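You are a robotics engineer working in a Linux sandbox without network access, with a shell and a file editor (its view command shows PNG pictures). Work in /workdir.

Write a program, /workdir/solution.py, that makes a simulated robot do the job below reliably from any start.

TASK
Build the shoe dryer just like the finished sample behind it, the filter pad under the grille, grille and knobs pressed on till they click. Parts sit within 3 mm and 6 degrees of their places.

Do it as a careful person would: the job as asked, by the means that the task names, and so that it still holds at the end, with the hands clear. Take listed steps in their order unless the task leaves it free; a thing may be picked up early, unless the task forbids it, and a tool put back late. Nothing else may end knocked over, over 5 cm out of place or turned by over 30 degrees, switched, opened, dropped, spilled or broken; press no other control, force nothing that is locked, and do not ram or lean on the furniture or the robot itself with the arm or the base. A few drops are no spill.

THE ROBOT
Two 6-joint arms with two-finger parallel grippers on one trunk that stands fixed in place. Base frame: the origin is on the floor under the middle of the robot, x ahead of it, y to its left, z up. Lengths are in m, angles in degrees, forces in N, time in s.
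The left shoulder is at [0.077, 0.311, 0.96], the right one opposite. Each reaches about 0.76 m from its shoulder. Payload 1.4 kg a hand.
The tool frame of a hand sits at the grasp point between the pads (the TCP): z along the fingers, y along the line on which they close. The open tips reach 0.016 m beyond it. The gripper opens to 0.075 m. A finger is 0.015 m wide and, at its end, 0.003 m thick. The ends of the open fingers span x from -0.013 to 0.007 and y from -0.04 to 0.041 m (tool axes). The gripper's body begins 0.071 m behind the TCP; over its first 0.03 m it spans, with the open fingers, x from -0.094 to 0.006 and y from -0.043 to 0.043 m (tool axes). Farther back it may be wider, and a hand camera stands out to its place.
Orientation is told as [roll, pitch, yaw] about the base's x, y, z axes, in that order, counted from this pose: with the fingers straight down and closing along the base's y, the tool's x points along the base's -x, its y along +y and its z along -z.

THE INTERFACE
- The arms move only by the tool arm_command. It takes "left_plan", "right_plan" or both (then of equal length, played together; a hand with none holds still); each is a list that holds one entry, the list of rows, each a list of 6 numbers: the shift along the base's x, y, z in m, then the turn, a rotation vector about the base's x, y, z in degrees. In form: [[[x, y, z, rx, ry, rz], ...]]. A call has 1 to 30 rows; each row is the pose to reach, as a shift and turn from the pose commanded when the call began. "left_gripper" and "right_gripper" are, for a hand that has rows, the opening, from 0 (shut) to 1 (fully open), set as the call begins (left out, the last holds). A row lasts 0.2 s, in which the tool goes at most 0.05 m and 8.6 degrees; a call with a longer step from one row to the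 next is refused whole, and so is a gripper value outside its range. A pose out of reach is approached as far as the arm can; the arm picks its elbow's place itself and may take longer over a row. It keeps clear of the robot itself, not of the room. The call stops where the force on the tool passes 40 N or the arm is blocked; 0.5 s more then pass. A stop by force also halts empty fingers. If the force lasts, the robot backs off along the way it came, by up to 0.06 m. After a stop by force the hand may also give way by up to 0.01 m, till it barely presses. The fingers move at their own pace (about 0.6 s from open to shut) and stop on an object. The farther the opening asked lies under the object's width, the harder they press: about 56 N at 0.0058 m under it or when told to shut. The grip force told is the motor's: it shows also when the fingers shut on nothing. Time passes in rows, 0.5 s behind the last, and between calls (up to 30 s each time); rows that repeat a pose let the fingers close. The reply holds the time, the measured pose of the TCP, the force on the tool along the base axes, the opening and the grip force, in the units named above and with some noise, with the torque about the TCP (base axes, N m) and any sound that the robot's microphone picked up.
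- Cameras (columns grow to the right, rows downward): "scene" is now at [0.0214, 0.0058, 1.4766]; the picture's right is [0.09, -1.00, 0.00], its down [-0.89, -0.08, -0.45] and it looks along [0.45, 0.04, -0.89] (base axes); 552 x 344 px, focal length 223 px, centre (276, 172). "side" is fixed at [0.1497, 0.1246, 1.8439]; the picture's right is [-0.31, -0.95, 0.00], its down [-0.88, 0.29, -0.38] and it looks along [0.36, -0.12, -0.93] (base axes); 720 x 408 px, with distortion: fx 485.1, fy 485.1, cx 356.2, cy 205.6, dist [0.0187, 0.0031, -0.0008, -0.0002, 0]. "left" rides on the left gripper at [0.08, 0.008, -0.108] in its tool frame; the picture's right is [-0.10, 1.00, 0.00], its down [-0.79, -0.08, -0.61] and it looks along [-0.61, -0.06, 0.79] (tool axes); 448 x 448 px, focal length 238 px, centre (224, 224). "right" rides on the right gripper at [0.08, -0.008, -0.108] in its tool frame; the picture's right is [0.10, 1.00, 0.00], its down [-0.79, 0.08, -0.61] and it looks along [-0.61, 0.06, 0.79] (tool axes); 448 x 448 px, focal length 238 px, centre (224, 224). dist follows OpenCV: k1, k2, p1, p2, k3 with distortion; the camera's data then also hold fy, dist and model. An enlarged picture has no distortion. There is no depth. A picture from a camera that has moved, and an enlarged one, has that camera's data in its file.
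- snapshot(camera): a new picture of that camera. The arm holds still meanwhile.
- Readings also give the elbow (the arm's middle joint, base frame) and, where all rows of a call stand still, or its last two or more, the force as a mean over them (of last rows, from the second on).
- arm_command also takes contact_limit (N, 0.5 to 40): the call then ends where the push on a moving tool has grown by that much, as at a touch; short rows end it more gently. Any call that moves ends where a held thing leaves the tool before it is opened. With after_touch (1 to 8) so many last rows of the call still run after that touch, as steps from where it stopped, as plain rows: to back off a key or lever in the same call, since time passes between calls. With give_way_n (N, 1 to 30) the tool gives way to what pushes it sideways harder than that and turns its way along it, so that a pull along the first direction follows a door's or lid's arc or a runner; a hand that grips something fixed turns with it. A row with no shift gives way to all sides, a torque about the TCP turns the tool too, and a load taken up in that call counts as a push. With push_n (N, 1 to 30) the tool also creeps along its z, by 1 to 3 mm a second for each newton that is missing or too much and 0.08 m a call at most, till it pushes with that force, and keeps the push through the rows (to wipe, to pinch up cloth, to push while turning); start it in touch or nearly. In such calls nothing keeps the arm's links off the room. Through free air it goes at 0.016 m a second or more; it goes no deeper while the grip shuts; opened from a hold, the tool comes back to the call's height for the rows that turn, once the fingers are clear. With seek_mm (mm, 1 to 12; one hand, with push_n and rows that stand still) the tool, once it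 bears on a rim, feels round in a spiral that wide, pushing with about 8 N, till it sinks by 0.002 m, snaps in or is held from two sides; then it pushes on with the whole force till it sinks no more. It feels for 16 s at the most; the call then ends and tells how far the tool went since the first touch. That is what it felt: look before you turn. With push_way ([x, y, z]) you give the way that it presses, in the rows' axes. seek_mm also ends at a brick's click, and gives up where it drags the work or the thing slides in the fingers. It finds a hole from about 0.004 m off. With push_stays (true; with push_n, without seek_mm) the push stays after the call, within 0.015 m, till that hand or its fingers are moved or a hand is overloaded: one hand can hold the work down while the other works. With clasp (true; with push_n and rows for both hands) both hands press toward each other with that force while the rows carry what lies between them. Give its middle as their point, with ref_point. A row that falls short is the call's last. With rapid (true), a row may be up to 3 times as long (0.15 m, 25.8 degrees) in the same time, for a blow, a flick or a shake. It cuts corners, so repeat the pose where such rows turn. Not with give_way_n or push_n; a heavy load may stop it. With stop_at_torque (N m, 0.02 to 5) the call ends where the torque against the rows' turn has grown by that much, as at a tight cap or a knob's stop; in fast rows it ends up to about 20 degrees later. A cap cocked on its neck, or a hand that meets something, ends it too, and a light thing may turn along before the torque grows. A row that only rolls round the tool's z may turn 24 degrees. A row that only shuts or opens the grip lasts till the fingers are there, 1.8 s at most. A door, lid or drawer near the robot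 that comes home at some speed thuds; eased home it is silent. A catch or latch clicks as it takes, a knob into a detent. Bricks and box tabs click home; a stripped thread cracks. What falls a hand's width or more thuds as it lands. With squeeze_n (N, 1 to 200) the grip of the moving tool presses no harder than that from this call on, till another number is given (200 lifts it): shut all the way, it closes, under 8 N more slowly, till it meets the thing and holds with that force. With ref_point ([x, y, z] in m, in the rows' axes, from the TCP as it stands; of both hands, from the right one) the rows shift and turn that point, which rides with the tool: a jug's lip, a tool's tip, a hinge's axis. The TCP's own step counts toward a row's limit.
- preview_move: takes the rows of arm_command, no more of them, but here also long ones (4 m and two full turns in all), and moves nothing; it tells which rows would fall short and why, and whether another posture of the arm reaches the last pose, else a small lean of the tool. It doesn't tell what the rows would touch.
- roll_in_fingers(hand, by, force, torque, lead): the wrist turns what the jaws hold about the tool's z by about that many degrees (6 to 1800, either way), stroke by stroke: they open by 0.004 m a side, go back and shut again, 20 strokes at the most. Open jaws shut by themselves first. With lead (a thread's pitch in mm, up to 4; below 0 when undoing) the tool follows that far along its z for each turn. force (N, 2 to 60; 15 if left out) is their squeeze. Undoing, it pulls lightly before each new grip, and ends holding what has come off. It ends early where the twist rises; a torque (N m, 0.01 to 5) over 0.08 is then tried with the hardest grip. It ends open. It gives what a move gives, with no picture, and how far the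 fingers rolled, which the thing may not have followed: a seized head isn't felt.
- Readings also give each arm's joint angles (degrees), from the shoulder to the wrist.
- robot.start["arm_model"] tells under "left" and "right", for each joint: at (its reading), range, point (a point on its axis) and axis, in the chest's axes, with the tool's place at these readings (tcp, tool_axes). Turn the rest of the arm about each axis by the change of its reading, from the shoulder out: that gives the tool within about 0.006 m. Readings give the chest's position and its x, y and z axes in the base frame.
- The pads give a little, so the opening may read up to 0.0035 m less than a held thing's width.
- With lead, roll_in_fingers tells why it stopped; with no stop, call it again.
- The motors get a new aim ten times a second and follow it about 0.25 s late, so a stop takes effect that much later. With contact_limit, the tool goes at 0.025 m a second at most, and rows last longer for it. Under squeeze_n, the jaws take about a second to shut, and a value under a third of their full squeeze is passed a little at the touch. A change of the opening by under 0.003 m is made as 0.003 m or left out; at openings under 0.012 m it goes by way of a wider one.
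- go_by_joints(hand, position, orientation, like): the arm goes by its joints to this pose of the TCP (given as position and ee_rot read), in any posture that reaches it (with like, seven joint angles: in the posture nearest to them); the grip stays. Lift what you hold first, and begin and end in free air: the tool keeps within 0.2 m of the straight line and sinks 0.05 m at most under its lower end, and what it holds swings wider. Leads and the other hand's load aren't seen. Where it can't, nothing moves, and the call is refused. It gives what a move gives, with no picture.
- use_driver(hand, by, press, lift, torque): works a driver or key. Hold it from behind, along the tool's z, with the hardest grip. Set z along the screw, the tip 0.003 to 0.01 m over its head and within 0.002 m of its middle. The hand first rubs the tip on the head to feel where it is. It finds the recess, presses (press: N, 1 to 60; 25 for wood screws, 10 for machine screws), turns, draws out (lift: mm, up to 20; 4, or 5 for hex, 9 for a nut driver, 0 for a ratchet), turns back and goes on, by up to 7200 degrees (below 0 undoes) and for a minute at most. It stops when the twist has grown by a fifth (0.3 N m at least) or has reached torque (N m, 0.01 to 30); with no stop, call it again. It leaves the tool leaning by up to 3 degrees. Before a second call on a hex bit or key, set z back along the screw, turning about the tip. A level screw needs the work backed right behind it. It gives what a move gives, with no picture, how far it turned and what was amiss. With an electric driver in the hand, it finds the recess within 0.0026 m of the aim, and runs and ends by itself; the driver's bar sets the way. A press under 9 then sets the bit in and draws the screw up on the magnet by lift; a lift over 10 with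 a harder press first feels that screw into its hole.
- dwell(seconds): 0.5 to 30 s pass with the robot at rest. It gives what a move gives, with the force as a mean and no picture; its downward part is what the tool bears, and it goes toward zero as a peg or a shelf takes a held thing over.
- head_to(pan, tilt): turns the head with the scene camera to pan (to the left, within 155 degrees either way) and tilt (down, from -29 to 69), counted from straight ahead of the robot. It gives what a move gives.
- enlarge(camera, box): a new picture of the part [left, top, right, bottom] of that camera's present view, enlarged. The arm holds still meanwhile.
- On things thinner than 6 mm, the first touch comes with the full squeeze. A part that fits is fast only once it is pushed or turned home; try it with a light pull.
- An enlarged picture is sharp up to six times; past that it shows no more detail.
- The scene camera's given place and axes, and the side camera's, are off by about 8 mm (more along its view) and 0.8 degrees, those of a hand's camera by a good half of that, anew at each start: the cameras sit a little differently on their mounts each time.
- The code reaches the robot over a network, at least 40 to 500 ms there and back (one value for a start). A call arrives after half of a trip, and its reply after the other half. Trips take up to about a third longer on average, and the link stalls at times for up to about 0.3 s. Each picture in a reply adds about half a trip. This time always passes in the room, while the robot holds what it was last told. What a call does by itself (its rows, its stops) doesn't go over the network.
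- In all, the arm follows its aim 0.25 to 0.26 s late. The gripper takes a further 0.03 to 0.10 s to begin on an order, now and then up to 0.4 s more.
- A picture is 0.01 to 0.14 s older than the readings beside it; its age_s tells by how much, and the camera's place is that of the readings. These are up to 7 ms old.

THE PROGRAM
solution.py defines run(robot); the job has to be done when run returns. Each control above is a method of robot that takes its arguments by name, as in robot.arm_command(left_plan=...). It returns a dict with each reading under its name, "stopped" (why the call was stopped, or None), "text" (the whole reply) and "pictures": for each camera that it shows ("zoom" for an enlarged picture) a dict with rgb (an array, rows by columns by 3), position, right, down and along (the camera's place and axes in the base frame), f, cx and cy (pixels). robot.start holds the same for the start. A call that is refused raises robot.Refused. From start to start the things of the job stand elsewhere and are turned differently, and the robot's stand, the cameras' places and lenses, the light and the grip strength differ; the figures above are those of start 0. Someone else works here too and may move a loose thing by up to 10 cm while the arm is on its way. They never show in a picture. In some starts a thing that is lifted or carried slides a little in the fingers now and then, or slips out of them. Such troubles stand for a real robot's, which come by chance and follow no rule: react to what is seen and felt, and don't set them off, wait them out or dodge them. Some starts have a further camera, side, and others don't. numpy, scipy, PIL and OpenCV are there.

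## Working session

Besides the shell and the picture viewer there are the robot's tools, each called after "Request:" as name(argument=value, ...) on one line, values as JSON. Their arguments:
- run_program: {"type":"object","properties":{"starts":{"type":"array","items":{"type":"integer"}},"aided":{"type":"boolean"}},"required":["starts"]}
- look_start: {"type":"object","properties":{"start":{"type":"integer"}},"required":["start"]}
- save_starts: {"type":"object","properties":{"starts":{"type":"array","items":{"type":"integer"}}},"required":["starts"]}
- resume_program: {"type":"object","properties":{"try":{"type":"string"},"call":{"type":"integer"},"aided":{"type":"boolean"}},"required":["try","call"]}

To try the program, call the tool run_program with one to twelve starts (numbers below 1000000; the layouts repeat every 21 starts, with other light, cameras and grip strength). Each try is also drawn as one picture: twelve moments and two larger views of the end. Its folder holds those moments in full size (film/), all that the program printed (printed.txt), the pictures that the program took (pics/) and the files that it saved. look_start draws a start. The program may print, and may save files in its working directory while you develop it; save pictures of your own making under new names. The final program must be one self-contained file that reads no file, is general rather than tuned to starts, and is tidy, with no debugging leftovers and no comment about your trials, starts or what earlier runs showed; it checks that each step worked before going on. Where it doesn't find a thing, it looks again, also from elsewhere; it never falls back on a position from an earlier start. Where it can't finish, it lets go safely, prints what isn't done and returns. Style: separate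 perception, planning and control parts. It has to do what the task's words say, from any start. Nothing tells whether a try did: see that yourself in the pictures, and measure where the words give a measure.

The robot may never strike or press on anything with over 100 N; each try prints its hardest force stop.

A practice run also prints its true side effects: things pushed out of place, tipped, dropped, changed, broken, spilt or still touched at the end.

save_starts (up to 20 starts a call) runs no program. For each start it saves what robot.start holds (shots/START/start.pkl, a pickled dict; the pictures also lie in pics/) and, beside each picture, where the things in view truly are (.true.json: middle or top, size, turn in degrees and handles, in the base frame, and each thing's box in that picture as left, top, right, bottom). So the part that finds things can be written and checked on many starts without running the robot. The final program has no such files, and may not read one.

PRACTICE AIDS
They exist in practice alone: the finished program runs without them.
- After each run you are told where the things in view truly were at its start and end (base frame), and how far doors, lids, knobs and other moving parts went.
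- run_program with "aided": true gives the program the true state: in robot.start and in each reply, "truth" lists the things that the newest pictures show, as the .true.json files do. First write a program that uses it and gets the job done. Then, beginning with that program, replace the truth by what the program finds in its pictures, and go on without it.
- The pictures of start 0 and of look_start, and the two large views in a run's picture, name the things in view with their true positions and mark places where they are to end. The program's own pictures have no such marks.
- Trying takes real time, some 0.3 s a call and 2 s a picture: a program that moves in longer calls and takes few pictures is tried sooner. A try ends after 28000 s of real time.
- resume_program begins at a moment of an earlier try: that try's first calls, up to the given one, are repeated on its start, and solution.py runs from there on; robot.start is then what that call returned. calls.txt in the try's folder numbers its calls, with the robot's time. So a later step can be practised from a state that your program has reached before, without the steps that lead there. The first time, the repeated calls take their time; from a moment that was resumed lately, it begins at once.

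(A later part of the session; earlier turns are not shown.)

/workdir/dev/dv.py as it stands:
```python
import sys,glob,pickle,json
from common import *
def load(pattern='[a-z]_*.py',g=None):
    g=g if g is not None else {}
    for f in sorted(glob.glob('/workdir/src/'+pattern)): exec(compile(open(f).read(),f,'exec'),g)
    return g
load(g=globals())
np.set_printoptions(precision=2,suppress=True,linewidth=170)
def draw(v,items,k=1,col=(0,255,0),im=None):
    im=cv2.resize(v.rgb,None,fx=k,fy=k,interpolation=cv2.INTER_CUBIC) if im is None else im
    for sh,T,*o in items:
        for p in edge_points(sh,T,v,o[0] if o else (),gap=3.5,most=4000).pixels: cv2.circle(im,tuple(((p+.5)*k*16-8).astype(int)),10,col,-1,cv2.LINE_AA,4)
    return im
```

```bash
cd /workdir && cat src/b_models.py src/c_edges.py
```

```text
# ======================================================================================================
# Models: the parts, the dryer base and the robot
# ======================================================================================================


SHARP, SMOOTH, RIDGE, LINE, DARK, VENT = range(6)


def hull_edges(hull):
    """The ends of a convex hull's edges, each with the normals of its two faces."""
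    normals = hull.equations[:, :3]
    for a, (corners, neighbours) in enumerate(zip(hull.simplices, hull.neighbors)):
        for k, b in enumerate(neighbours):
            if b > a and normals[a] @ normals[b] < 0.99999:
                yield hull.points[np.delete(corners, k)], normals[[a, b]]


class Shape:
    """Convex solids and markings (given in mm), kept as the edges that a camera can see of them.

    The edges of `sharp` solids show as outlines and as creases, those of `smooth` solids only as outlines, and those
    of `ridges` only as creases. `lines`, `dark` patches and rows of `vents` are (polygon, face normal) pairs.
    `pits` holds the (width, depth, x, y) of holes in the plane z = 0.
    """

    def __init__(self, sharp=(), smooth=(), ridges=(), lines=(), dark=(), vents=(), pits=()):
        edges, self.solids, self.planes, self.pits = [], [], [], np.reshape(pits, (-1, 4)) * MM
        for role, bodies in ((SHARP, sharp), (SMOOTH, smooth), (RIDGE, ridges)):
            for hull in (ConvexHull(points * MM) for points in bodies):
                edges += [(ends, pair, role if pair[0] @ pair[1] < 0.8 else SMOOTH) for ends, pair in hull_edges(hull)]
                if role != RIDGE:
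                    self.solids.append(hull.points[hull.vertices])
                    self.planes.append(hull.equations[np.unique(hull.equations.round(4), axis=0, return_index=True)[1]])
        for role, markings in ((LINE, lines), (DARK, dark), (VENT, vents)):
            for polygon, normal in markings:
                sense = 1 if np.cross(polygon[1] - polygon[0], polygon[2] - polygon[1]) @ normal > 0 else -1
                corners = polygon[::sense] * MM
                edges += [(ends, [normal, normal], role) for ends in zip(corners, np.roll(corners, -1, axis=0))]
        self.ends, self.normals, self.roles = map(np.array, zip(*edges))
        self.points = np.vstack(self.solids)
        self.low, self.high = self.points.min(0), self.points.max(0)
        self.middle = (self.low + self.high) / 2
        self.radius = norm(self.points - self.middle).max()

    def lowest(self, T):
        return apply(T, self.points)[..., 2].min(-1)

    @cached_property
    def corners(self):
        return np.array(list(itertools.product(*zip(self.low, self.high))))

    @cached_property
    def skin(self):
        """Points about 1 cm apart on the boxes round its solids."""
        points = []
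        for solid in self.solids:
            low, high = solid.min(0), solid.max(0)
            grid = np.array(list(itertools.product(*(np.linspace(a, b, 2 + int((b - a) / 0.016)) for a, b in zip(low, high)))))
            points.append(grid[((grid == low) | (grid == high)).sum(1) >= 2])
        return np.vstack(points)


UP = (0, 0, 1)
FULL_OPENING = 0.075
PINCH = 0.009        # how far beyond the TCP the fingers hold a part
SPIGOT = 14          # height of a duct's narrow top, which a nozzle's collar slips over
BASE_HEIGHT = 50
SOCKET_DEPTH = 20

# The base's frame lies in the middle of its top: x to the right and y to the back, seen from the front.
DUCT_SOCKETS = [(x, 30.2) for x in (-93, -31, 31, 93)]
WELL, SLOT = (-70, -31.7), (0, -31.7)
PINS = [(48, -31.7), (98, -31.7)]
OPENINGS = [(38.6, 30.6, *p) for p in DUCT_SOCKETS] + [(67.1, 39.1, *WELL), (22.8, 34.9, *SLOT)]
HOUSING = cuboid(249.8, 123.7, -46, 0)
BASE = Shape(sharp=[HOUSING], smooth=[cylinder(2.85, 0, 12, *p, sides=12) for p in PINS],
             dark=[(rect(w, d, 0.5, x, y), UP) for w, d, x, y in OPENINGS], pits=np.array(OPENINGS) - [4, 4, 0, 0])
SAMPLE = Shape(sharp=[HOUSING], dark=[(rect(72, 44, 6, *WELL), UP)]
               + [(rect(3.2, 27, -61.9, 51.3 + 7 * i, -23.5)[:, [0, 2, 1]], (0, -1, 0)) for i in range(9)])


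def duct_shape(height):
    body = np.vstack([rect(29.2, 21.2, 0), cuboid(31.85, 23.9, 2.8, height - SPIGOT)])
    return Shape(sharp=[body, cuboid(26, 18, height - SPIGOT, height)], dark=[(rect(23, 15, height), UP)])


def shoe_shape():
    profile = [(9.8, 17), (-9.7, 17), (-31, 31.5), (-31, 38.5), (-28, 42.7), (5.7, 42.7), (9.8, 37.7)]
    return Shape(sharp=[cuboid(34, 26, 0, 16)], smooth=[rounded(prism(profile, 28, 0), 3)],
                 vents=[(rect(20, 2.4, 46, 0, 6 * i - 23), UP) for i in range(5)])


def mitten_shape():
    half = [(14.4, 18.3), (17.9, 35.8), (15.1, 50.2), (9.6, 55)]
    head = rounded(prism(half + [(-x, z) for x, z in half], 15.8, 1), 3)
    vents = [(rect(2.4, 23.2, side * 11.2, 6 * i - 9, 37.5)[:, [0, 2, 1]], (0, side, 0))
             for side in (-1, 1) for i in range(4)]
    return Shape(sharp=[cuboid(34, 26, 0, 15.8)], smooth=[head], vents=vents)


def block_shape(w, d, h, r):
    inset = r * (1 - np.sqrt(0.5))
    return Shape(smooth=[rounded(cuboid(w - 2 * r, d - 2 * r, r, h - r), r)],
                 ridges=[cuboid(w - 2 * inset, d - 2 * inset, inset, h - inset)])


def grille_shape():
    return Shape(sharp=[cuboid(72, 43.8, 0, 11.8)], lines=[(rect(58.2, 29.8, 11.8), UP)])


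@dataclass(eq=False)
class Kind:
    """A kind of part. Its frame lies in the middle of its foot, z upward."""
    name: str
    shape: Shape
    colour: str
    grips: list            # (closing axis, width in mm, pinch point in mm, cost)
    turns: int = 2         # it looks the same after a full turn divided by this
    flips: bool = False    # it looks the same upside down
    entry: float = 0       # how far it slides in or on before it is seated
    drop: float = 0        # how much of that way it falls, since the fingers can't follow
    squeeze: float = 200
    clicks: bool = False
    faces: tuple = ()      # what tells top (1) from bottom (-1): (side, light spots, dark spots, head start)

    @property
    def flip(self):
        return shift(z=self.shape.high[2]) @ rot(0, np.pi)

    @cached_property
    def twins(self):
        """Poses in its own frame in which it looks the same."""
        turns = rot(2, np.arange(self.turns) * 2 * np.pi / self.turns)
        return np.concatenate([turns, turns @ self.flip]) if self.flips else turns

    def uprightness(self, T):
        return (T @ self.twins)[:, 2, 2].max()

    def is_upright(self, T):
        return self.uprightness(T) > np.cos(10 * DEG)

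    def rest_like(self, T):
        """The way of resting that is nearest to the pose T."""
        rests = np.concatenate([rest @ self.twins for rest in self.rests])
        return rests[(rests[:, 2, :3] @ T[2, :3]).argmax()]

    def tools(self, skews, tilts):
        """Tool poses on it, in its own frame, with its width between the fingers and the cost of each."""
        tilts, grips = rot(1, np.pi + np.array(tilts) * DEG) @ shift(z=-PINCH), {}
        for (axis, width, point, cost), twin, side, skew in itertools.product(self.grips, self.twins, (0, 180), skews):
            hand = twin @ shift(*np.array(point) * MM) @ rot(2, (side + skew + 90 * (axis == "x")) * DEG)
            span = 2 * abs(apply(inv(hand), self.shape.points)[:, 1]).max() if skew else width * MM
            if not skew or span < FULL_OPENING - 0.008:
                grips[tuple(hand[:3, [1, 3]].ravel().round(4) + 0.0)] = hand @ tilts, span, cost + abs(skew) / 20
        tools, widths, costs = zip(*grips.values())
        return np.concatenate(tools), np.repeat(widths, len(tilts)), np.repeat(costs, len(tilts))

    @cached_property
    def grasps(self):
        return self.tools([0], range(0, 360, 5))

    @cached_property
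    def skewed_grasps(self):
        """Grasps that aren't square to its faces: only good for fetching it from where no other reaches."""
        return self.tools([-42, -30, -16, 16, 30, 42], range(-70, -15, 3))

    def stances(self, ups, apart):
        """Its poses on a level top, middle over the origin, with each direction up that isn't like an earlier one."""
        chosen, poses = np.empty((0, 3)), []
        for up in ups:
            if (self.twins[:, :3, :3] @ up @ chosen.T).max(initial=-1) < np.cos(apart * DEG):
                chosen, T = np.vstack([chosen, up]), twist(np.r_[0, 0, 0, turn_between(up, UP)])
                poses.append(shift(*-(T[:2, :3] @ self.shape.middle), -self.shape.lowest(T)) @ T)
        return poses

    @cached_property
    def rests(self):
        """The ways in which it can lie on a level top, upright first."""
        hull, ups = ConvexHull(self.shape.points), [np.array(UP, float)]
        centre = np.mean([solid.mean(0) for solid in self.shape.solids], axis=0)
        depth = -(hull.equations @ np.r_[centre, 1])
        for k in np.argsort(depth):
            up = -hull.equations[k, :3]
            lowest_nearby = depth[hull.equations[:, :3] @ up < -0.97].min() > depth[k] - 1e-6
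            if lowest_nearby and (hull.equations @ np.r_[centre - depth[k] * up, 1]).max() < 1e-5:
                ups.append(up)
        return self.stances(ups, 21)

    @cached_property
    def leans(self):
        """The ways in which it can lean on other things."""
        return self.stances(directions(400), 14)


def across(x, y, z, cost=0.0):
    return [("x", x, (0, 0, z), cost), ("y", y, (0, 0, z), cost)]


def duct(name, height, best):
    grips = across(32, 24, best) + across(32, 24, height - 21, 0.25) + across(32, 24, height - 7, 0.9)
    return Kind(name, duct_shape(height), "grey", grips, entry=0.02)


def knob(name, colour):
    shape = Shape(sharp=[cylinder(13.6, 0, 18)], dark=[(circle(4, 0), (0, 0, -1))])
    grips = [("x", 27.6, (0, 0, 12.5), 0), ("x", 27.6, (0, 0, 5.5), 1)]
    faces = (1, circle(8, 18), circle(8, 18), 0.25), (-1, circle(8, 0), circle(1.8, 0), 0)
    return Kind(name, shape, colour, grips, turns=24, entry=0.011, clicks=True, faces=faces)


def slats(side, z):
    """The grille's slats lie just under its top, and so deep inside when it is seen from below."""
    spots = np.array([(x, y, z) for x in range(-16, 17, 8) for y in range(-6, 7, 3)])
    return side, spots, np.vstack([spots + [2.6, 0, 0], spots - [2.6, 0, 0]]), 0


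DUCTS = LONG_DUCT, SHORT_DUCT = duct("long duct", 134, 86), duct("short duct", 94, 58)
SHOE = Kind("shoe nozzle", shoe_shape(), "orange",
            [("x", 34, (0, -3, 31), 0), ("y", 47, (0, -10.5, 36), 0.1), ("x", 34, (0, -25, 38), 0.8),
             ("x", 34, (0, 5, 38), 0.8), ("y", 47, (9, -10.5, 37), 0.9), ("y", 47, (-9, -10.5, 37), 0.9)],
            turns=1, entry=0.014)
SHOE_REVERSED = shift(y=-0.022) @ rot(2, np.pi)   # from above, it looks nearly the same like this
MITTEN = Kind("mitten nozzle", mitten_shape(), "teal",
              across(42, 22, 36) + [("x", 39, (0, 0, 47), 0.8), ("y", 22, (0, 0, 51), 0.6), ("y", 22, (12, 0, 46), 0.8)],
              entry=0.014)
PAD = Kind("filter pad", block_shape(60, 31.9, 18.1, 2.5), "yellow", across(60, 32, 16) + [("y", 32, (18, 0, 16), 1.2)],
           flips=True, entry=0.02, drop=0.014, squeeze=8)
CEDAR = Kind("cedar block", block_shape(16, 27.9, 45, 1.6), "brown",
             across(16, 28, 35) + across(16, 28, 42, 0.7) + [("x", 16, (0, 7, 41), 0.9), ("y", 28, (5, 0, 36), 1)],
             flips=True, entry=0.02)
GRILLE = Kind("filter grille", grille_shape(), "grey",
              [("y", 44, (0, 0, 11), 0), ("x", 72, (0, 0, 11), 1.2), ("y", 44, (22, 0, 11), 1.6),
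               ("y", 44, (22, 0, 1), 1.6)], entry=0.002, clicks=True, faces=(slats(1, 11.2), slats(-1, 8.8)))
HEAT_KNOB, TIMER_KNOB = knob("heat knob", "red"), knob("timer knob", "blue")
DRYER_BASE = Kind("dryer base", BASE, "white", [], turns=1)
SAMPLE_BASE = Kind("sample's base", SAMPLE, "white", [], turns=1)

# Boxes of hue (degrees), saturation and value, in pictures that are balanced on the white base.
COLOURS = {
    "grey": [((-180, 180), (0, 0.17), (0, 0.6)), ((190, 290), (0, 0.45), (0, 0.72)), ((-180, 180), (0, 0.4), (0, 0.15))],
    "orange": [((14, 34), (0.62, 1), (0.2, 1)), ((25, 44), (0.55, 1), (0.88, 1))],
    "teal": [((172, 202), (0.35, 1), (0.04, 1))],
    "yellow": [((44, 68), (0.4, 1), (0.2, 1))],
    "brown": [((6, 23), (0.42, 1), (0.05, 0.9))],
    "red": [((-20, 7), (0.45, 1), (0.08, 1))],
    "blue": [((207, 245), (0.4, 1), (0.1, 1))],
    "white": [((-180, 180), (0, 0.17), (0.45, 1))],
}
# The hands' cameras also see the parts in deep shade and, at a flat angle, with glare.
SHADE_AND_GLARE = {
    "orange": [((4, 22), (0.75, 1), (0, 0.7))],
    "teal": [((162, 202), (0.35, 1), (0, 0.4))],
    "yellow": [((37, 68), (0.55, 1), (0, 0.7))],
    "brown": [((2, 23), (0.55, 1), (0, 0.4))],
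    "red": [((-22, 9), (0.55, 1), (0, 0.4)), ((-30, 0), (0.1, 1), (0.7, 1))],
    "blue": [((207, 250), (0.5, 1), (0, 0.4)), ((207, 245), (0.2, 1), (0.7, 1))],
}
HAND_COLOURS = {name: boxes + SHADE_AND_GLARE.get(name, []) for name, boxes in COLOURS.items()}


# ======================================================================================================
# Perception: fitting a shape's edges to a picture
# ======================================================================================================


def camera_pose(picture):
    return pose(np.array([picture["right"], picture["down"], picture["along"]]).T, picture["position"])


def intrinsics(f, centre):
    return np.array([[f, 0, centre[0]], [0, f, centre[1]], [0, 0, 1]])


def project(camera, f, centre, points):
    p = apply(inv(camera), points)
    return p[..., :2] / np.maximum(p[..., 2:], 1e-3) * f + centre


class View:
    """A picture, with the pose T that its camera is believed to have had."""

    def __init__(self, rgb, f, centre, T, colours=COLOURS, shown=None):
        self.rgb, self.f, self.centre, self.T, self.colours = rgb, f, np.asarray(centre), T, colours
        self.shown = np.ones(rgb.shape[:2], np.uint8) if shown is None else shown
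        self.size = np.array(rgb.shape[1::-1])
        self.image = cv2.GaussianBlur(rgb.astype(np.float32), (0, 0), 0.8)
        self.cache = {}

    def facing(self, point, radius, size):
        """The part of the view within the radius round a point, as a camera aimed at that point would see it."""
        way = point - self.T[:3, 3]
        T = moved(self.T, np.r_[0, 0, 0, turn_between(self.T[:3, 2], way)])
        f, centre = size / 2 * norm(way) / radius, np.full(2, (size - 1) / 2)
        source = intrinsics(self.f, self.centre) @ self.T[:3, :3].T @ T[:3, :3] @ inv(intrinsics(f, centre))
        image = cv2.GaussianBlur(self.rgb, (0, 0), 0.4 * self.f / f) if self.f > 1.5 * f else self.rgb
        flags = cv2.INTER_LINEAR | cv2.WARP_INVERSE_MAP
        rgb = cv2.warpPerspective(image, source, (size, size), flags=flags, borderMode=cv2.BORDER_REPLICATE)
        shown = cv2.warpPerspective(self.shown, source, (size, size), flags=flags)
        return View(rgb, f, centre, T, self.colours, shown)

    def pixels(self, points, T=np.eye(4)):
        return project(inv(T) @ self.T, self.f, self.centre, points)

    def rays(self, pixels):
        flat = (np.asarray(pixels, float) - self.centre) / self.f
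        return np.concatenate([flat, np.ones(flat.shape[:-1] + (1,))], -1) @ self.T[:3, :3].T

    def on_level(self, pixels, z):
        """Where the pixels' rays meet the level plane at height z."""
        rays = self.rays(pixels)
        return self.T[:3, 3] + rays * (z - self.T[2, 3]) / np.minimum(rays[..., 2:], -1e-3)

    def holds(self, pixels, border=4):
        return ((pixels > border) & (pixels < self.size - 1 - border)).all(-1)


def likeness(view, colour):
    """For each pixel, from 0 to 1, how well it matches a colour."""
    if colour not in view.cache:
        hue, saturation, value = cv2.split(cv2.cvtColor(view.image / 255, cv2.COLOR_RGB2HSV))
        saturation *= value / (value + 0.02)
        match = 0
        for (h0, h1), (s0, s1), (v0, v1) in view.colours[colour]:
            beyond = [(abs((hue - (h0 + h1) / 2 + 180) % 360 - 180) - (h1 - h0) / 2) / 6 - (h1 - h0 == 360),
                      (s0 - saturation) / 0.14 - (s0 == 0), (saturation - s1) / 0.14 - (s1 == 1),
                      (v0 - value) / 0.1 - (v0 == 0), (value - v1) / 0.14 - (v1 == 1)]
            match = np.maximum(match, np.clip(0.5 - np.maximum.reduce(beyond), 0, 1))
        view.cache[colour] = match.astype(np.float32)
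    return view.cache[colour]


def silhouette(view, things):
    """Mask of the pixels that (shape, pose) pairs cover."""
    mask = np.zeros(view.rgb.shape[:2], np.uint8)
    for shape, T in things:
        for solid in shape.solids:
            if apply(inv(view.T) @ T, solid)[:, 2].min() > 0.005:
                corners = np.clip(view.pixels(solid, T), -2e4, 2e4)
                cv2.fillConvexPoly(mask, cv2.convexHull((corners * 16).astype(np.int32)), 1, shift=4)
    return mask


def grown(mask, by):
    disc = cv2.getStructuringElement(cv2.MORPH_ELLIPSE, (2 * abs(by) + 1,) * 2)
    return (cv2.dilate if by > 0 else cv2.erode)(mask, disc)


def lookup(image, pixels):
    x, y = pixels[..., 0].astype(np.float32), pixels[..., 1].astype(np.float32)
    return cv2.remap(image, x, y, cv2.INTER_LINEAR, borderMode=cv2.BORDER_REPLICATE)


def hidden(points, eye, shape):
    """Which points a shape hides from the eye, all in the shape's frame."""
    way, length = unit(eye - points), norm(eye - points)
    out = np.zeros(len(points), bool)
    along = ((shape.middle - points) * way).sum(1, keepdims=True)
    near = np.flatnonzero(norm(points + along * way - shape.middle) < shape.radius)
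    for planes in shape.planes if len(near) else ():
        height = points[near] @ planes[:, :3].T + planes[:, 3] + 5e-5
        slope = way[near] @ planes[:, :3].T
        t = -height / np.where(abs(slope) < 1e-9, 1e-9, slope)
        enter, leave = np.where(slope <= -1e-9, t, -9).max(1), np.where(slope > -1e-9, t, 9).min(1)
        out[near] |= np.maximum(enter, 6e-4) < np.minimum(leave, length[near])
    if len(shape.pits):
        at_rim = points[:, :2] - way[:, :2] * points[:, 2:] / np.maximum(way[:, 2:], 1e-3)
        within = [(abs(p[:, None] - shape.pits[:, 2:]) < shape.pits[:, :2] / 2).all(2) for p in (at_rim, points[:, :2])]
        out &= ~((within[0] & within[1]).any(1) & (points[:, 2] < 0))
    return out


@dataclass
class EdgePoints:
    points: np.ndarray    # in the shape's frame
    pixels: np.ndarray
    normals: np.ndarray   # in the picture: into a marking, out of an outline
    outline: np.ndarray
    marking: np.ndarray


def edge_points(shape, T, view, others=(), gap=5, most=500, vents=True):
    """Points along those edges of a shape that the view shows; `others` are (shape, pose) pairs in the way."""
    eye, roles = (inv(T) @ view.T)[:3, 3], shape.roles
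    facing = np.einsum("ekj,ej->ek", shape.normals, unit(eye - shape.ends[:, 0]))
    outline = (facing.prod(1) < 0) & (roles != RIDGE)
    crease = (facing.min(1) > 0.25 * np.isin(roles, (RIDGE, VENT))) & (roles != SMOOTH) & (vents | (roles != VENT))
    edges = np.flatnonzero(outline | crease)
    ahead = (apply(inv(view.T) @ T, shape.ends[edges])[..., 2] > 0.01).all(1)
    ends = view.pixels(shape.ends[edges], T)
    length = np.minimum(norm(ends[:, 1] - ends[:, 0]), 3000) * ahead
    total = np.r_[0, np.cumsum(length)]
    at = np.arange(gap / 2, total[-1], gap)
    k = np.searchsorted(total, at) - 1
    edges, share = edges[k], ((at - total[k]) / length[k])[:, None]
    points = shape.ends[edges, 0] * (1 - share) + shape.ends[edges, 1] * share
    keep = np.flatnonzero(view.holds(view.pixels(points, T)))
    keep = keep[::1 + len(keep) // most]
    keep = keep[~hidden(points[keep], eye, shape)]
    for other, where in others:
        X = inv(where) @ T
        keep = keep[~hidden(apply(X, points[keep]), apply(X, eye[None])[0], other)]
    edges, points = edges[keep], points[keep]
    pixels = view.pixels(points, T)
    tangent = unit(view.pixels(points + 1e-4 * unit(shape.ends[edges, 1] - shape.ends[edges, 0]), T) - pixels)
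    normals = np.c_[tangent[:, 1], -tangent[:, 0]]
    outward = view.pixels(points + 1e-4 * shape.normals[edges].sum(1), T) - pixels
    normals[outline[edges] & ((outward * normals).sum(1) < 0)] *= -1
    return EdgePoints(points, pixels, normals, outline[edges], roles[edges] >= DARK)


def find_edges(view, seen, reach, colour=None):
    """For each edge point: how far along its normal the likeliest edge lies, and how clear it is (0 to 1)."""
    steps = np.arange(-np.ceil(2 * reach) - 3, np.ceil(2 * reach) + 4)
    line = seen.pixels[:, None] + steps[:, None] * seen.normals[:, None]
    aside = 1.5 * seen.normals[:, None, ::-1] * [-1, 1]
    profile = sum(lookup(view.image, line + k * aside) for k in (-1, 0, 1)) / 3
    change = profile[:, 2:] - profile[:, :-2]
    slope = norm(change)
    slope[seen.marking[:, None] & (change.sum(2) > 0)] = 0
    peaks = np.zeros_like(slope)
    peaks[:, 1:-1] = slope[:, 1:-1] * ((slope[:, 1:-1] >= slope[:, 2:]) & (slope[:, 1:-1] > slope[:, :-2]))
    strength = np.maximum(peaks * 14 / np.sqrt(norm(profile[:, 1:-1]) + 60) - 5, 0)
    clear = np.minimum(strength / 25, 1)
    merit = np.sqrt(strength) * np.exp(-0.5 * (steps[1:-1] / reach) ** 2)
    if colour:
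        inside = lookup(likeness(view, colour), line[:, 1:-1] - 2.5 * seen.normals[:, None])
        fitting = np.where(seen.marking[:, None], 1, 0.15 + 0.85 * inside)
        merit, clear = merit * fitting, clear * fitting
    i, k = np.arange(len(merit)), merit.argmax(1).clip(1, merit.shape[1] - 2)
    a, b, c = slope[i, k - 1], slope[i, k], slope[i, k + 1]
    return steps[k + 1] + np.clip(0.5 * (a - c) / np.minimum(a - 2 * b + c, -1e-6), -0.5, 0.5), clear[i, k]


def edge_jacobian(view, T, points, normals):
    """Pixels that each point moves along its normal for a twist of the shape in its own frame."""
    M = inv(view.T) @ T
    p = apply(M, points)
    pull = np.c_[normals, -(normals * p[:, :2] / p[:, 2:]).sum(1)] * view.f / p[:, 2:] @ M[:3, :3]
    return np.c_[pull, np.cross(points, pull)]


@dataclass
class Fit:
    T: np.ndarray
    quality: float = 0.0   # share of the edge points that lie on an edge of the picture
    count: int = 0
    information: np.ndarray = field(default_factory=lambda: np.zeros((6, 6)))


def fit_shape(shape, guess, sigma, views, others=(), colour=None, start=None, reaches=(6, 4, 3, 2, 1.5)):
    """The pose near the guess (standard deviations sigma, in the shape's frame) that fits the views best."""
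    T = guess if start is None else start
    prior = np.diag(1 / np.asarray(sigma) ** 2) if np.ndim(sigma) == 1 else inv(sigma)
    result = Fit(T)
    for reach in reaches:
        matches = []
        for view in views:
            # Each vent looks like the next, so they only count once the rest has come close.
            close = reach <= max(2, 1.2 * MM * view.f / norm(T[:3, 3] - view.T[:3, 3]))
            seen = edge_points(shape, T, view, others, vents=close)
            if len(seen.points) >= 5:
                offset, clear = find_edges(view, seen, reach, colour)
                matches.append((view, seen, seen.pixels + offset[:, None] * seen.normals, clear))
        if not matches:
            return Fit(T)
        for softness in (0.8, 0.6, 0.45):
            information, pull, hits = np.zeros((6, 6)), -prior @ untwist(inv(guess) @ T), []
            for view, seen, targets, clear in matches:
                miss = ((targets - view.pixels(seen.points, T)) * seen.normals).sum(1)
                J = edge_jacobian(view, T, seen.points, seen.normals)
                weight = clear / (1 + (miss / (reach * softness)) ** 2) ** 2 / 4
                information += J.T @ (J * weight[:, None])
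                pull += J.T @ (weight * miss)
                hits.append(np.minimum(3 * clear, 1) * (abs(miss) < 1.3))
            T = T @ twist(np.linalg.solve(prior + information, pull))
        hits = np.concatenate(hits)
        result = Fit(T, float(hits.mean()), len(hits), information)
    return result
```

```bash
cd /workdir && cat dev/debug.py dev/ed.py dev/lg.sh dev/build.sh; ls dev runs | tail -120
```

```text
# ---------------------------------------------------------------- development only
import time as _time, pickle as _pickle, traceback as _tb
np.set_printoptions(precision=1, suppress=True, linewidth=200)
_S = dict(truth=None, n=0, calls=0, b=None, t0=_time.time(), pics=[])
def _e(A, B): return difference(A, B) / spread(1, 1)
def _p(*a):
    with open('log.txt', 'a') as f: _print(re.sub(' +', ' ', ' '.join(map(str, (f"[{_S['calls']}]", *a)))).replace('[ ', '[').replace(' ]', ']'), file=f)
_print = print
def print(*a, **k):
    _p('>>', *a)
    if not a[0].startswith('Setback'): _print(f"[{_S['calls']}]", *a, **k)
def _wrap(owner, name):
    def deco(f):
        g = globals(); old = g[name] if owner is None else getattr(owner, name)
        new = lambda *a, **k: f(old, *a, **k)
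        g.__setitem__(name, new) if owner is None else setattr(owner, name, new)
    return deco
def _draw(v, items, others=(), text='', size=448):
    k = size / v.rgb.shape[0]; im = cv2.resize(v.rgb, None, fx=k, fy=k, interpolation=cv2.INTER_AREA)
    for (sh, T), col in zip(items, ((0, 255, 0), (255, 0, 255), (0, 255, 255))):
        for p in edge_points(sh, T, v, [o for o in others if o[0] is not sh or not np.allclose(o[1], T, atol=.02)], gap=5 / k, most=3000).pixels:
            cv2.circle(im, tuple(((p + .5) * k * 16 - 8).astype(int)), 12, col, -1, cv2.LINE_AA, 4)
    cv2.putText(im, text, (3, 14), 0, .5, (255, 255, 0)); return im
def _save(tag, ims):
    cv2.imwrite(f"d{_S['calls']:04d}_{tag}.jpg", np.hstack(ims)[..., ::-1], [cv2.IMWRITE_JPEG_QUALITY, 88])
def _rec(tag, kind, T, views, others):
    names = {id(v): k for k, v in globals().items() if isinstance(v, Shape)} | {id(v.shape): k + '.shape' for k, v in globals().items() if isinstance(v, Kind)} | {id(v): f'FINGERS[{k}]' for k, v in FINGERS.items()} | {id(v): f'LINKS[{k}]' for k, v in enumerate(LINKS)}
    _pickle.dump(dict(tag=tag, kind=kind.name, T=T, views=[(cv2.imencode('.jpg', v.rgb, [cv2.IMWRITE_JPEG_QUALITY, 97])[1], v.f, v.centre, v.T) for v in views], others=[(names[id(s)], X) for s, X in others], truth=_S['truth'], W=_S.get('W'), hold=_S['b'].load and _S['b'].load.hold), open(f"r{_S['calls']:04d}.pkl", 'wb'))
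def _true(kind, T):
    ts = [t for t in _S['truth'] or () if t['name'] == kind.name]
    if not ts: return ''
    c = middle_of(kind.shape, T); W = _S.get('W', np.eye(4)); c = apply(W, c[None])[0]
    t = min(ts, key=lambda t: norm(np.array(t['centre']) - c))
    return f"e{(c - t['centre']) * 1000} t{t['tilt']}"
@_wrap(Link, 'call')
def _(old, self, control, **k):
    _S['calls'] += 1; r = old(self, control, **k)
    if r.get('truth'): _S['truth'] = r['truth']
    if control == 'arm_command':
        h = [l for l in r['text'].split('\n') if 'heard' in l]
        for hand in SIDES:
            F = np.array(r[hand + '_ft_force'])
            if hand + '_plan' in k and not _S.get('lower'):
                _S.setdefault('F', []).append(norm(F))
                if norm(F) > 12: _p('   force', hand, F, [f.name for f in _tb.extract_stack() if f.name not in ('_', '<lambda>')][-4:-1])
        if h or r['stopped']: _p('   !!', h, r['stopped'])
    return r
@_wrap(Eyes, 'discover')
def _(old, self):
    r = old(self)
    if r:
        B = self.scene.base; _p('base', B[:3, 3] * 1000, np.arctan2(B[1, 0], B[0, 0]) / DEG, [(s.kind.name[:5], round(s.place[0, 3] * 1000), round(s.place[0, 0])) for s in self.scene.seats[2:]], self.head.gains * 100)
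    else: _p('discover failed')
    return r
@_wrap(Eyes, 'search')
def _(old, self, view, robot, changed):
    before = list(self.scene.parts); miss = self.scene.missing(); old(self, view, robot, changed)
    new = [p for p in self.scene.parts if p not in before]
    if miss:
        _p('search: missing', len(miss), 'found', [(p.kind.name, (p.T[:3, 3] * 1000).round().tolist(), round(p.T[2, 2], 1)) for p in new] if len(new) < 4 else len(new), 'still', [k.name for k in self.scene.missing()])
        im = view.rgb.copy()
        for p in self.scene.parts:
            for x in edge_points(p.kind.shape, p.T, view, gap=4).pixels: cv2.circle(im, tuple(x.round().astype(int)), 0, (0, 255, 0) if p in new else (255, 0, 255))
        _save('search', [im]); _pickle.dump((view.rgb, view.f, view.centre, view.T, self.scene.base, [(p.kind.name, p.T) for p in before], [k.name for k in miss]), open(f"s{_S['calls']:04d}.pkl", 'wb'))
    if 'W' not in _S and _S['truth'] and len(self.scene.parts) > 8:
        A = np.array([middle_of(p.kind.shape, p.T) for p in self.scene.parts]); ts = _S['b'].link.robot.start['truth'] + _S['truth']
        Bm = np.array([min((t['centre'] for t in ts if t['name'] == p.kind.name), key=lambda c: norm(c - a), default=a) for p, a in zip(self.scene.parts, A)])
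        x = least_squares(lambda x: (apply(twist(np.r_[x[:3], 0, 0, x[3]]), A) - Bm).ravel() * 1000, np.zeros(4), loss='soft_l1').x
        W = twist(np.r_[x[:3], 0, 0, x[3]]); B = W @ self.scene.base
        Bt = shift(*B[:2, 3].round(2), .79) @ rot(2, round(np.arctan2(B[1, 0], B[0, 0]) / DEG / 15) * 15 * DEG)
        _p('true base?', B[:3, 3] * 1000, _e(B, Bt)); _S['W'] = Bt @ inv(self.scene.base) if norm(_e(B, Bt)[:2]) < 2.5 else W
@_wrap(Builder, 'calibrate')
def _(old, self, arm):
    r = old(self, arm); m = arm.model
    if m.sightings: _p('calib', arm.hand, len(m.sightings), 'res', (np.array([untwist(a @ m.camera(q) @ s) for q, a, s, w in m.sightings]) / spread(1, 1)).std(0), m.errors / np.r_[[DEG] * 9, spread(1, 1), spread(1, 1)], self.eyes.cameras[arm.hand].gains * 100)
    return r
@_wrap(None, 'locate')
def _(old, kind, poses, view, reach, sigma, others=(), *a, **k):
    r = old(kind, poses, view, reach, sigma, others, *a, **k); _S['loc'] = (r, view, others); return r
@_wrap(Eyes, 'calibrate')
def _(old, self, hand):
    n = len(self.models[hand].sightings); r = old(self, hand); f, v, o = _S['loc']
    if n == len(self.models[hand].sightings): _p('  calib view failed', f.fit and (f.fit.quality, f.fit.count)); _save('calib', [_draw(v, [(BASE, f.T), (BASE, self.scene.base)], o)])
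    return r
@_wrap(Eyes, 'find_fingertips')
def _(old, self, hand, views):
    m = self.models[hand]; a = inv(m.mount)[:3, 3]; old(self, hand, views)
    _p('tips', hand, m.tcps and ((m.tcps[0] - a) * 1000, (m.tcps[0] - inv(m.mount)[:3, 3]) * 1000))
    _save('tips', [_draw(View(v.rgb, v.f, v.centre, m.mount), [(fingertips(self.link.opening(hand)), np.eye(4))], size=672) for v in views[:2]])
@_wrap(None, 'identify')
def _(old, kind, point, above, near, base, others):
    t = _time.time(); f = old(kind, point, above, near, base, others)
    _p(f'   identify {kind.name} {f.score:.2f}', 'at', middle_of(kind.shape, f.T) * 1000, 'tilt', round(np.degrees(np.arccos(np.clip(f.T[2, 2], -1, 1)))), _true(kind, f.T), f'{_time.time() - t:.0f}s')
    _rec('ident', kind, (point, base, f.T), [near, above], others); _save('ident', [_draw(v, [(kind.shape, f.T)], others, f'{f.score:.2f}') for v in (near, above)]); return f
@_wrap(Eyes, 'search_changes')
def _(old, self, view, robot, changed):
    n = len(self.scene.parts); old(self, view, robot, changed)
    for p in self.scene.parts[n:]: _p('suspect', p.kind.name, p.T[:3, 3] * 1000, _true(p.kind, p.T))
import os as _os
_n = re.search(r'start(\d+)', _os.getcwd()); DROPS = 0.35 if _n and 1000 <= int(_n[1]) < 2000 else 0
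@_wrap(Arm, 'follow')
def _(old, self, path, pace):
    b = _S['b']; rng = _S.setdefault('rng', np.random.default_rng(int(abs(b.link.robot.start['left_position'][0]) * 1e5)))
    if DROPS and b.load and b.load.arm is self and b.load.held and rng.random() < DROPS and _S.setdefault('drops', []).count(b.load.kind) < 1:
        _S['drops'].append(b.load.kind); full = np.vstack([self.q, path]); s = rng.random() * (len(full) - 1); k = int(s)
        old(self, np.vstack([full[1:k + 1], full[k] + (s - k) * (full[k + 1] - full[k])]), pace)
        _p('DROP', b.load.kind.name, (self.tool @ b.load.hold)[:3, 3] * 1000); self.open(b.load.width + .02); self.shut(200); return
    return old(self, path, pace)
@_wrap(Eyes, 'part_on_table')
def _(old, self, hand, part, reach):
    r = old(self, hand, part, reach); f, v, o = _S['loc']
    _p(f'   look {f.score:.2f}', 'moved', _e(part.T, f.T), _true(part.kind, f.T), 'tool err', _e(_S['b'].arms[hand].tool, f.T @ _S['move'].grasp) if reach < .01 else '')
    _rec('look', part.kind, part.T, [v], o); _save('look', [_draw(v, [(part.kind.shape, f.T)], o, f'{f.score:.2f}')]); return r
@_wrap(None, 'best_fit')
def _(old, kind, guesses, cov, views, others, slack):
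    r = old(kind, guesses, cov, views, others, slack); _S.setdefault('bf', []).append((r, views, others)); return r
def _last(kind, T, tag):
    L = _S.pop('bf'); f, views, o = next((x for x in L if T is not None and np.allclose(x[0].T, T)), L[0])
    _rec(tag, kind, T if T is not None else f.T, views, o)
    _save(tag, [_draw(v, [(kind.shape, f.T), (BASE, _S['b'].scene.base)], o + [(kind.shape, f.T)], f'{f.score:.2f}') for v in views])
    return '/'.join(f'{x[0].score:.2f}' for x in L)
@_wrap(Eyes, 'hold_of')
def _(old, self, hand, kind, hold, *a):
    _S.pop('bf', 0); r = old(self, hand, kind, hold, *a); pin = inv(hold) @ shift(z=PINCH)
    _p('   hold', _last(kind, None, 'hold'), r is not None and _e(hold @ pin, r @ pin), 'w', self.link.opening(hand)); return r
@_wrap(Eyes, 'at_seat')
def _(old, self, hand, seat, hold=None, part=None, learn=False):
    _S.pop('bf', 0); kind = seat.kind; r = old(self, hand, seat, hold, part, learn); sc = _last(kind, r and r[0], 'seat')
    pin = inv(hold) @ shift(z=PINCH) if hold is not None else None
    _p('   seat' if hold is not None else '   left', sc, r and _e(r[1], r[0]), 'dhold', r and hold is not None and _e(hold @ pin, r[2] @ pin)[[0, 1, 2, 4]], r and _true(kind, r[0])); return r
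@_wrap(Builder, 'lower')
def _(old, self, height, count):
    arm = self.load.arm; T0 = arm.tool; g = arm.send; log = []; _S['lower'] = True
    def send(qs, **k):
        g(qs, **k); F = self.link.reply[arm.hand + '_ft_force']; log.append(f"{norm(difference(T0, arm.aim)[:3]) * 1000:.0f}:{(T0[2, 3] - arm.tool[2, 3]) * 1000:.1f}/{F[2]:.0f},{np.hypot(*F[:2]):.0f}N")
    arm.send = send
    try: r = old(self, height, count)
    finally: del arm.send; _S['lower'] = False
    _p(f'   lower {height * 1000:.1f}', *log, r, _e(T0, arm.tool)[:2]); return r
@_wrap(Builder, 'carry_out')
def _(old, self, m):
    _S['move'] = m; tl = lambda T: round(np.degrees(np.arccos(np.clip(-T[2, 2], -1, 1))) * (1 if T[2, 0] <= 0 else -1))
    _p(f"== {m.part.kind.name} {self.working[m.arm].hand} {'seat' if m.seat else 'table'}{' skewed' * m.skewed} cost {m.cost:.1f} w {m.width * 1000:.0f} tilt {tl(m.part.T @ m.grasp)}>{tl(m.place @ m.grasp)} from {m.part.T[:3, 3] * 1000} to {m.place[:3, 3] * 1000} t={self.link.reply['t']:.0f} real={_time.time() - _S['t0']:.0f}")
    return old(self, m)
@_wrap(Builder, 'build')
def _(old, self):
    _S['b'] = self
    try: return old(self)
    except Setback: raise
    except Exception: _p(_tb.format_exc()); print('CRASH', _tb.format_exc()[-500:])
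    finally: import resource; print(f"end t={self.link.reply['t']:.0f} real={_time.time() - _S['t0']:.0f} cpu={_time.process_time():.0f} {resource.getrusage(0).ru_maxrss // 1000}MB"); _p('forces', np.percentile(_S['F'], [50, 90, 99, 100]))
def sub(f,a,b,n=1):
    f='/workdir/'+f; s=open(f).read(); assert s.count(a)>=1,(f,a); open(f,'w').write(s.replace(a,b) if n==0 else s.replace(a,b,n))
def between(f,a,b,new):
    f='/workdir/'+f; s=open(f).read(); i=s.index(a); j=s.index(b,i) if b else len(s); open(f,'w').write(s[:i]+new+s[j:])
G,M,R,S,C,D,E,P,H=('src/'+n+'.py' for n in 'a_geometry b_models b_robot b_scene c_edges d_finding e_eyes g_planning h_control'.split())
DBG='dev/debug.py'
#!/bin/bash
# lg.sh RUN [from to]: digest, or all lines between two calls
f=/workdir/runs/$1/log.txt; echo "--- $1"
if [ -n "$2" ]; then awk -F'[][]' -v a=$2 -v b=$3 '($2>=a && $2<=b)' $f; else grep -E '>>|!!|DROP|identify|suspect|force|search|CRASH|Error' $f | grep -v "heard: snap"; fi | sed -E 's/ t=[0-9]+ real=[0-9]+//; s/np.float64//g' | cut -c1-${W:-160}
#!/bin/bash
# build.sh [clean]  -> /workdir/solution.py
cd /workdir
cat src/[a-z]_*.py > solution.py
[ "$1" = clean ] || cat dev/debug.py >> solution.py
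[ -n "$2" ] && cat "$2" >> solution.py
python3 -c "import solution" && wc -l solution.py
dev:
bases.pkl
build.sh
cams6.pkl
cams6b.pkl
common.py
debug.py
dv.py
e1.py
e2.py
e3.py
e4.py
e5.py
e6.py
e7.py
e8.py
ed.py
im.py
k0.py
k1.py
k2.py
k3.py
layouts.py
lg.sh
lib0.py
lib1.py
m0.py
m1.py
m10.py
m2.py
m3.py
m4.py
m5.py
m6.py
m7.py
m8.py
m9.py
plan_all.sh
rec.py
show.py
stats.py
survey.pkl
t1.py
t10.py
t11.py
t12.py
t13.py
t14.py
t15.py
t16.py
t17.py
t2.py
t20.py
t21.py
t22.py
t23.py
t24.py
t25.py
t26.py
t27.py
t3.py
t30.py
t31.py
t32.py
t4.py
t5.py
t6.py
t7.py
t8.py
t9.py
views7.pkl
views7b.pkl
vis0.py
wide.py
x1.py
x2.py

runs:
019_start5
020_start1
020_start14
020_start3
021_start1008
021_start1010
021_start1013
021_start1014
021_start11
021_start14
021_start3
021_start7
022_start14
023_start14
024_start10
024_start17
024_start19
024_start2
024_start35
024_start4
024_start6
024_start8
024_start9
025_start9
026_start9
027_start22
027_start26
027_start28
027_start32
027_start33
027_start35
027_start4
027_start8
027_start9
```

```bash
cd /workdir && W=190 dev/lg.sh 027_start9 | head -70; grep -n "== shoe" runs/027_start9/log.txt | cut -c1-170
```

```text
--- 027_start9
[14] search: missing 13 found 13 still []
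[60] >> Setback: the filter pad has shifted too far in the fingers.
[682] force right [-25.5 -5.7 3.8] ['pick', 'reach_for', 'come_to']
[683] force right [-25.4 -5.3 5.2] ['pick', 'reach_for', 'come_to']
[684] !! [] stopped in row 2 (right hand): the force on the tool passed its limit at 40 N (the readings are from after the stop); the commanded pose is now the measured one
[684] >> Setback: the right arm was stopped (stopped in row 2 (right hand): the force on the tool passed its limit at 40 N (the readings are from after the stop); the commanded pose is now t
[703] !! [] stopped in row 5 (right hand): the force on the tool passed its limit at 40 N (the readings are from after the stop); the commanded pose is now the measured one
[703] >> Setback: the right arm was stopped (stopped in row 5 (right hand): the force on the tool passed its limit at 40 N (the readings are from after the stop); the commanded pose is now t
[721] !! [] stopped in row 7 (right hand): the force on the tool passed its limit at 40 N (the readings are from after the stop); the commanded pose is now the measured one
[721] >> Setback: the right arm was stopped (stopped in row 7 (right hand): the force on the tool passed its limit at 40 N (the readings are from after the stop); the commanded pose is now t
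[736] force right [-28.1 -6. 5.2] ['pick', 'reach_for', 'come_to']
[738] force right [-24.7 -6. 3.] ['pick', 'reach_for', 'come_to']
[740] force right [-13.8 -2.6 0.5] ['pick', 'reach_for', 'come_to']
[741] force right [-35. -8.4 3.1] ['pick', 'reach_for', 'come_to']
[743] !! [] stopped in row 3 (right hand): the force on the tool passed its limit at 40 N (the readings are from after the stop); the commanded pose is now the measured one
[743] >> Setback: the right arm was stopped (stopped in row 3 (right hand): the force on the tool passed its limit at 40 N (the readings are from after the stop); the commanded pose is now t
[758] !! [] stopped in row 8 (right hand): the force on the tool passed its limit at 40 N (the readings are from after the stop); the commanded pose is now the measured one
[758] >> Setback: the right arm was stopped (stopped in row 8 (right hand): the force on the tool passed its limit at 40 N (the readings are from after the stop); the commanded pose is now t
[775] >> Setback: the shoe nozzle stands otherwise than planned.
[790] force right [-21.9 -5.9 -0.4] ['pick', 'reach_for', 'come_to']
[791] !! [] stopped in row 2 (right hand): the force on the tool passed its limit at 40 N (the readings are from after the stop); the commanded pose is now the measured one
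[791] >> Setback: the right arm was stopped (stopped in row 2 (right hand): the force on the tool passed its limit at 40 N (the readings are from after the stop); the commanded pose is now t
[809] !! [] stopped in row 8 (right hand): the force on the tool passed its limit at 40 N (the readings are from after the stop); the commanded pose is now the measured one
[809] >> Setback: the right arm was stopped (stopped in row 8 (right hand): the force on the tool passed its limit at 40 N (the readings are from after the stop); the commanded pose is now t
[826] !! [] stopped in row 8 (right hand): the force on the tool passed its limit at 40 N (the readings are from after the stop); the commanded pose is now the measured one
[826] >> Setback: the right arm was stopped (stopped in row 8 (right hand): the force on the tool passed its limit at 40 N (the readings are from after the stop); the commanded pose is now t
[839] force right [-17. -2.2 0.4] ['pick', 'reach_for', 'come_to']
[840] !! [] stopped in row 3 (right hand): the force on the tool passed its limit at 40 N (the readings are from after the stop); the commanded pose is now the measured one
[840] >> Setback: the right arm was stopped (stopped in row 3 (right hand): the force on the tool passed its limit at 40 N (the readings are from after the stop); the commanded pose is now t
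[863] >> end cpu=76 323MB
[863] forces [1.5 4.7 24.9 36.1]
[863] >> Not done: shoe nozzle.
139:[632] == shoe nozzle left seat cost 1.1 w 34 tilt 25>25 from [377.5 245.6 741.2] to [562.1 174.8 891.2] t=1139 real=865
148:[674] == shoe nozzle right table skewed cost 3.6 w 64 tilt 52>52 from [741.1 -113. 741.2] to [371.6 290.9 741.2] t=1212 real=920
155:[691] == shoe nozzle right table skewed cost 4.3 w 67 tilt 46>46 from [743. -113.4 738.9] to [354.7 131.2 741.2] t=1248 real=937
160:[710] == shoe nozzle right table skewed cost 4.2 w 66 tilt 58>58 from [741.6 -113.2 740.4] to [357.8 -107.7 741.2] t=1290 real=958
165:[728] == shoe nozzle right table skewed cost 4.6 w 64 tilt 52>52 from [742.8 -113.4 739.4] to [371.6 290.9 741.2] t=1329 real=979
175:[750] == shoe nozzle right table skewed cost 5.0 w 64 tilt 52>52 from [743.6 -113.5 738.6] to [371.6 290.9 741.2] t=1375 real=1000
180:[765] == shoe nozzle right table skewed cost 4.8 w 66 tilt 58>58 from [742.5 -113.3 739.5] to [357.8 -107.7 741.2] t=1408 real=1016
184:[782] == shoe nozzle right table skewed cost 5.0 w 67 tilt 46>46 from [742.9 -113.2 739.8] to [354.7 131.2 741.2] t=1445 real=1032
190:[798] == shoe nozzle right table skewed cost 4.9 w 66 tilt 58>58 from [742. -113.3 740.2] to [357.8 -107.7 741.2] t=1478 real=1047
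195:[816] == shoe nozzle right table skewed cost 5.6 w 64 tilt 52>52 from [742.5 -113. 739.6] to [371.6 290.9 741.2] t=1518 real=1067
200:[833] == shoe nozzle right table skewed cost 5.9 w 66 tilt 58>58 from [742.9 -113.4 739.] to [357.8 -107.7 741.2] t=1555 real=1084
```

```bash
cd /workdir && cat dev/plan_all.sh; ls dev/t*.py | head -40; cat dev/rec.py; head -60 dev/t22.py
```

```text
(OMP_NUM_THREADS=1 timeout 570 python3 t16.py $1 > /tmp/a.txt 2>&1 & OMP_NUM_THREADS=1 timeout 570 python3 t16.py $2 > /tmp/b.txt 2>&1; wait); cat /tmp/a.txt /tmp/b.txt
dev/t1.py
dev/t10.py
dev/t11.py
dev/t12.py
dev/t13.py
dev/t14.py
dev/t15.py
dev/t16.py
dev/t17.py
dev/t2.py
dev/t20.py
dev/t21.py
dev/t22.py
dev/t23.py
dev/t24.py
dev/t25.py
dev/t26.py
dev/t27.py
dev/t3.py
dev/t30.py
dev/t31.py
dev/t32.py
dev/t4.py
dev/t5.py
dev/t6.py
dev/t7.py
dev/t8.py
dev/t9.py
from dv import *
import common,time
KINDS={k.name:k for k in list(globals().values()) if isinstance(k,Kind)}
def rec(f):
    r=pickle.load(open(f,'rb')); r['kind']=KINDS[r['kind']]; r['name']=f.split('/')[-2][:3]+'_'+f.split('/')[-2].split('start')[1]+':'+f[-8:-4]
    r['views']=[View(cv2.imdecode(a,1),b,c,d,COLOURS if i else HAND_COLOURS) for i,(a,b,c,d) in enumerate(r['views'])]; r['others']=[(eval(s),X) for s,X in r['others']]; return r
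def recs(run): return sorted(glob.glob(f'/workdir/runs/{run}*/r*.pkl'))
from rec import *
import sys
rows=[]
for f in [x for run in sys.argv[1:] for x in recs(run)]:
    r=rec(f); k=r['kind']; v=r['views'][0]
    if r['tag']=='look':
        F=locate(k,[r['T']],v,.006,spread([2.5,2.5,1.2],[.6,.6,4]),r['others'],best=1); T=F.T; q=F.fit.quality if F.fit else 0
    else:
        F=fit_shape(k.shape,r['T'],spread(1.5,1.5),r['views'],r['others'],k.colour,reaches=(3,2,1.5)); T=F.T; q=F.quality
    c=colour_agreement(k,T,v,r['others'])
    w=window_on(k.shape,T,v); own,bare=bare_pixels(k.shape,T,w,r['others']); ins=(grown(own,-2)&bare)>0
    hsv=cv2.cvtColor(w.image/255,cv2.COLOR_RGB2HSV)[ins] if ins.any() else np.zeros((1,3))
    hsv[:,0]=(hsv[:,0]+60)%360-60
    rows.append((k.name,r['tag'],r['name'],q,c,likeness(w,k.colour)[ins].mean() if ins.any() else 0,np.percentile(hsv,[10,50,90],axis=0).T*[[1],[100],[100]]))
for n,t,name,q,c,i,h in sorted(rows,key=lambda r:(r[0],r[3]+r[4])):
    if q+c<1.35: print(n[:8],t,name,f'q{q:.2f} c{c:.2f} in{i:.2f}',*[x.round().astype(int) for x in h])
print(len(rows))
```

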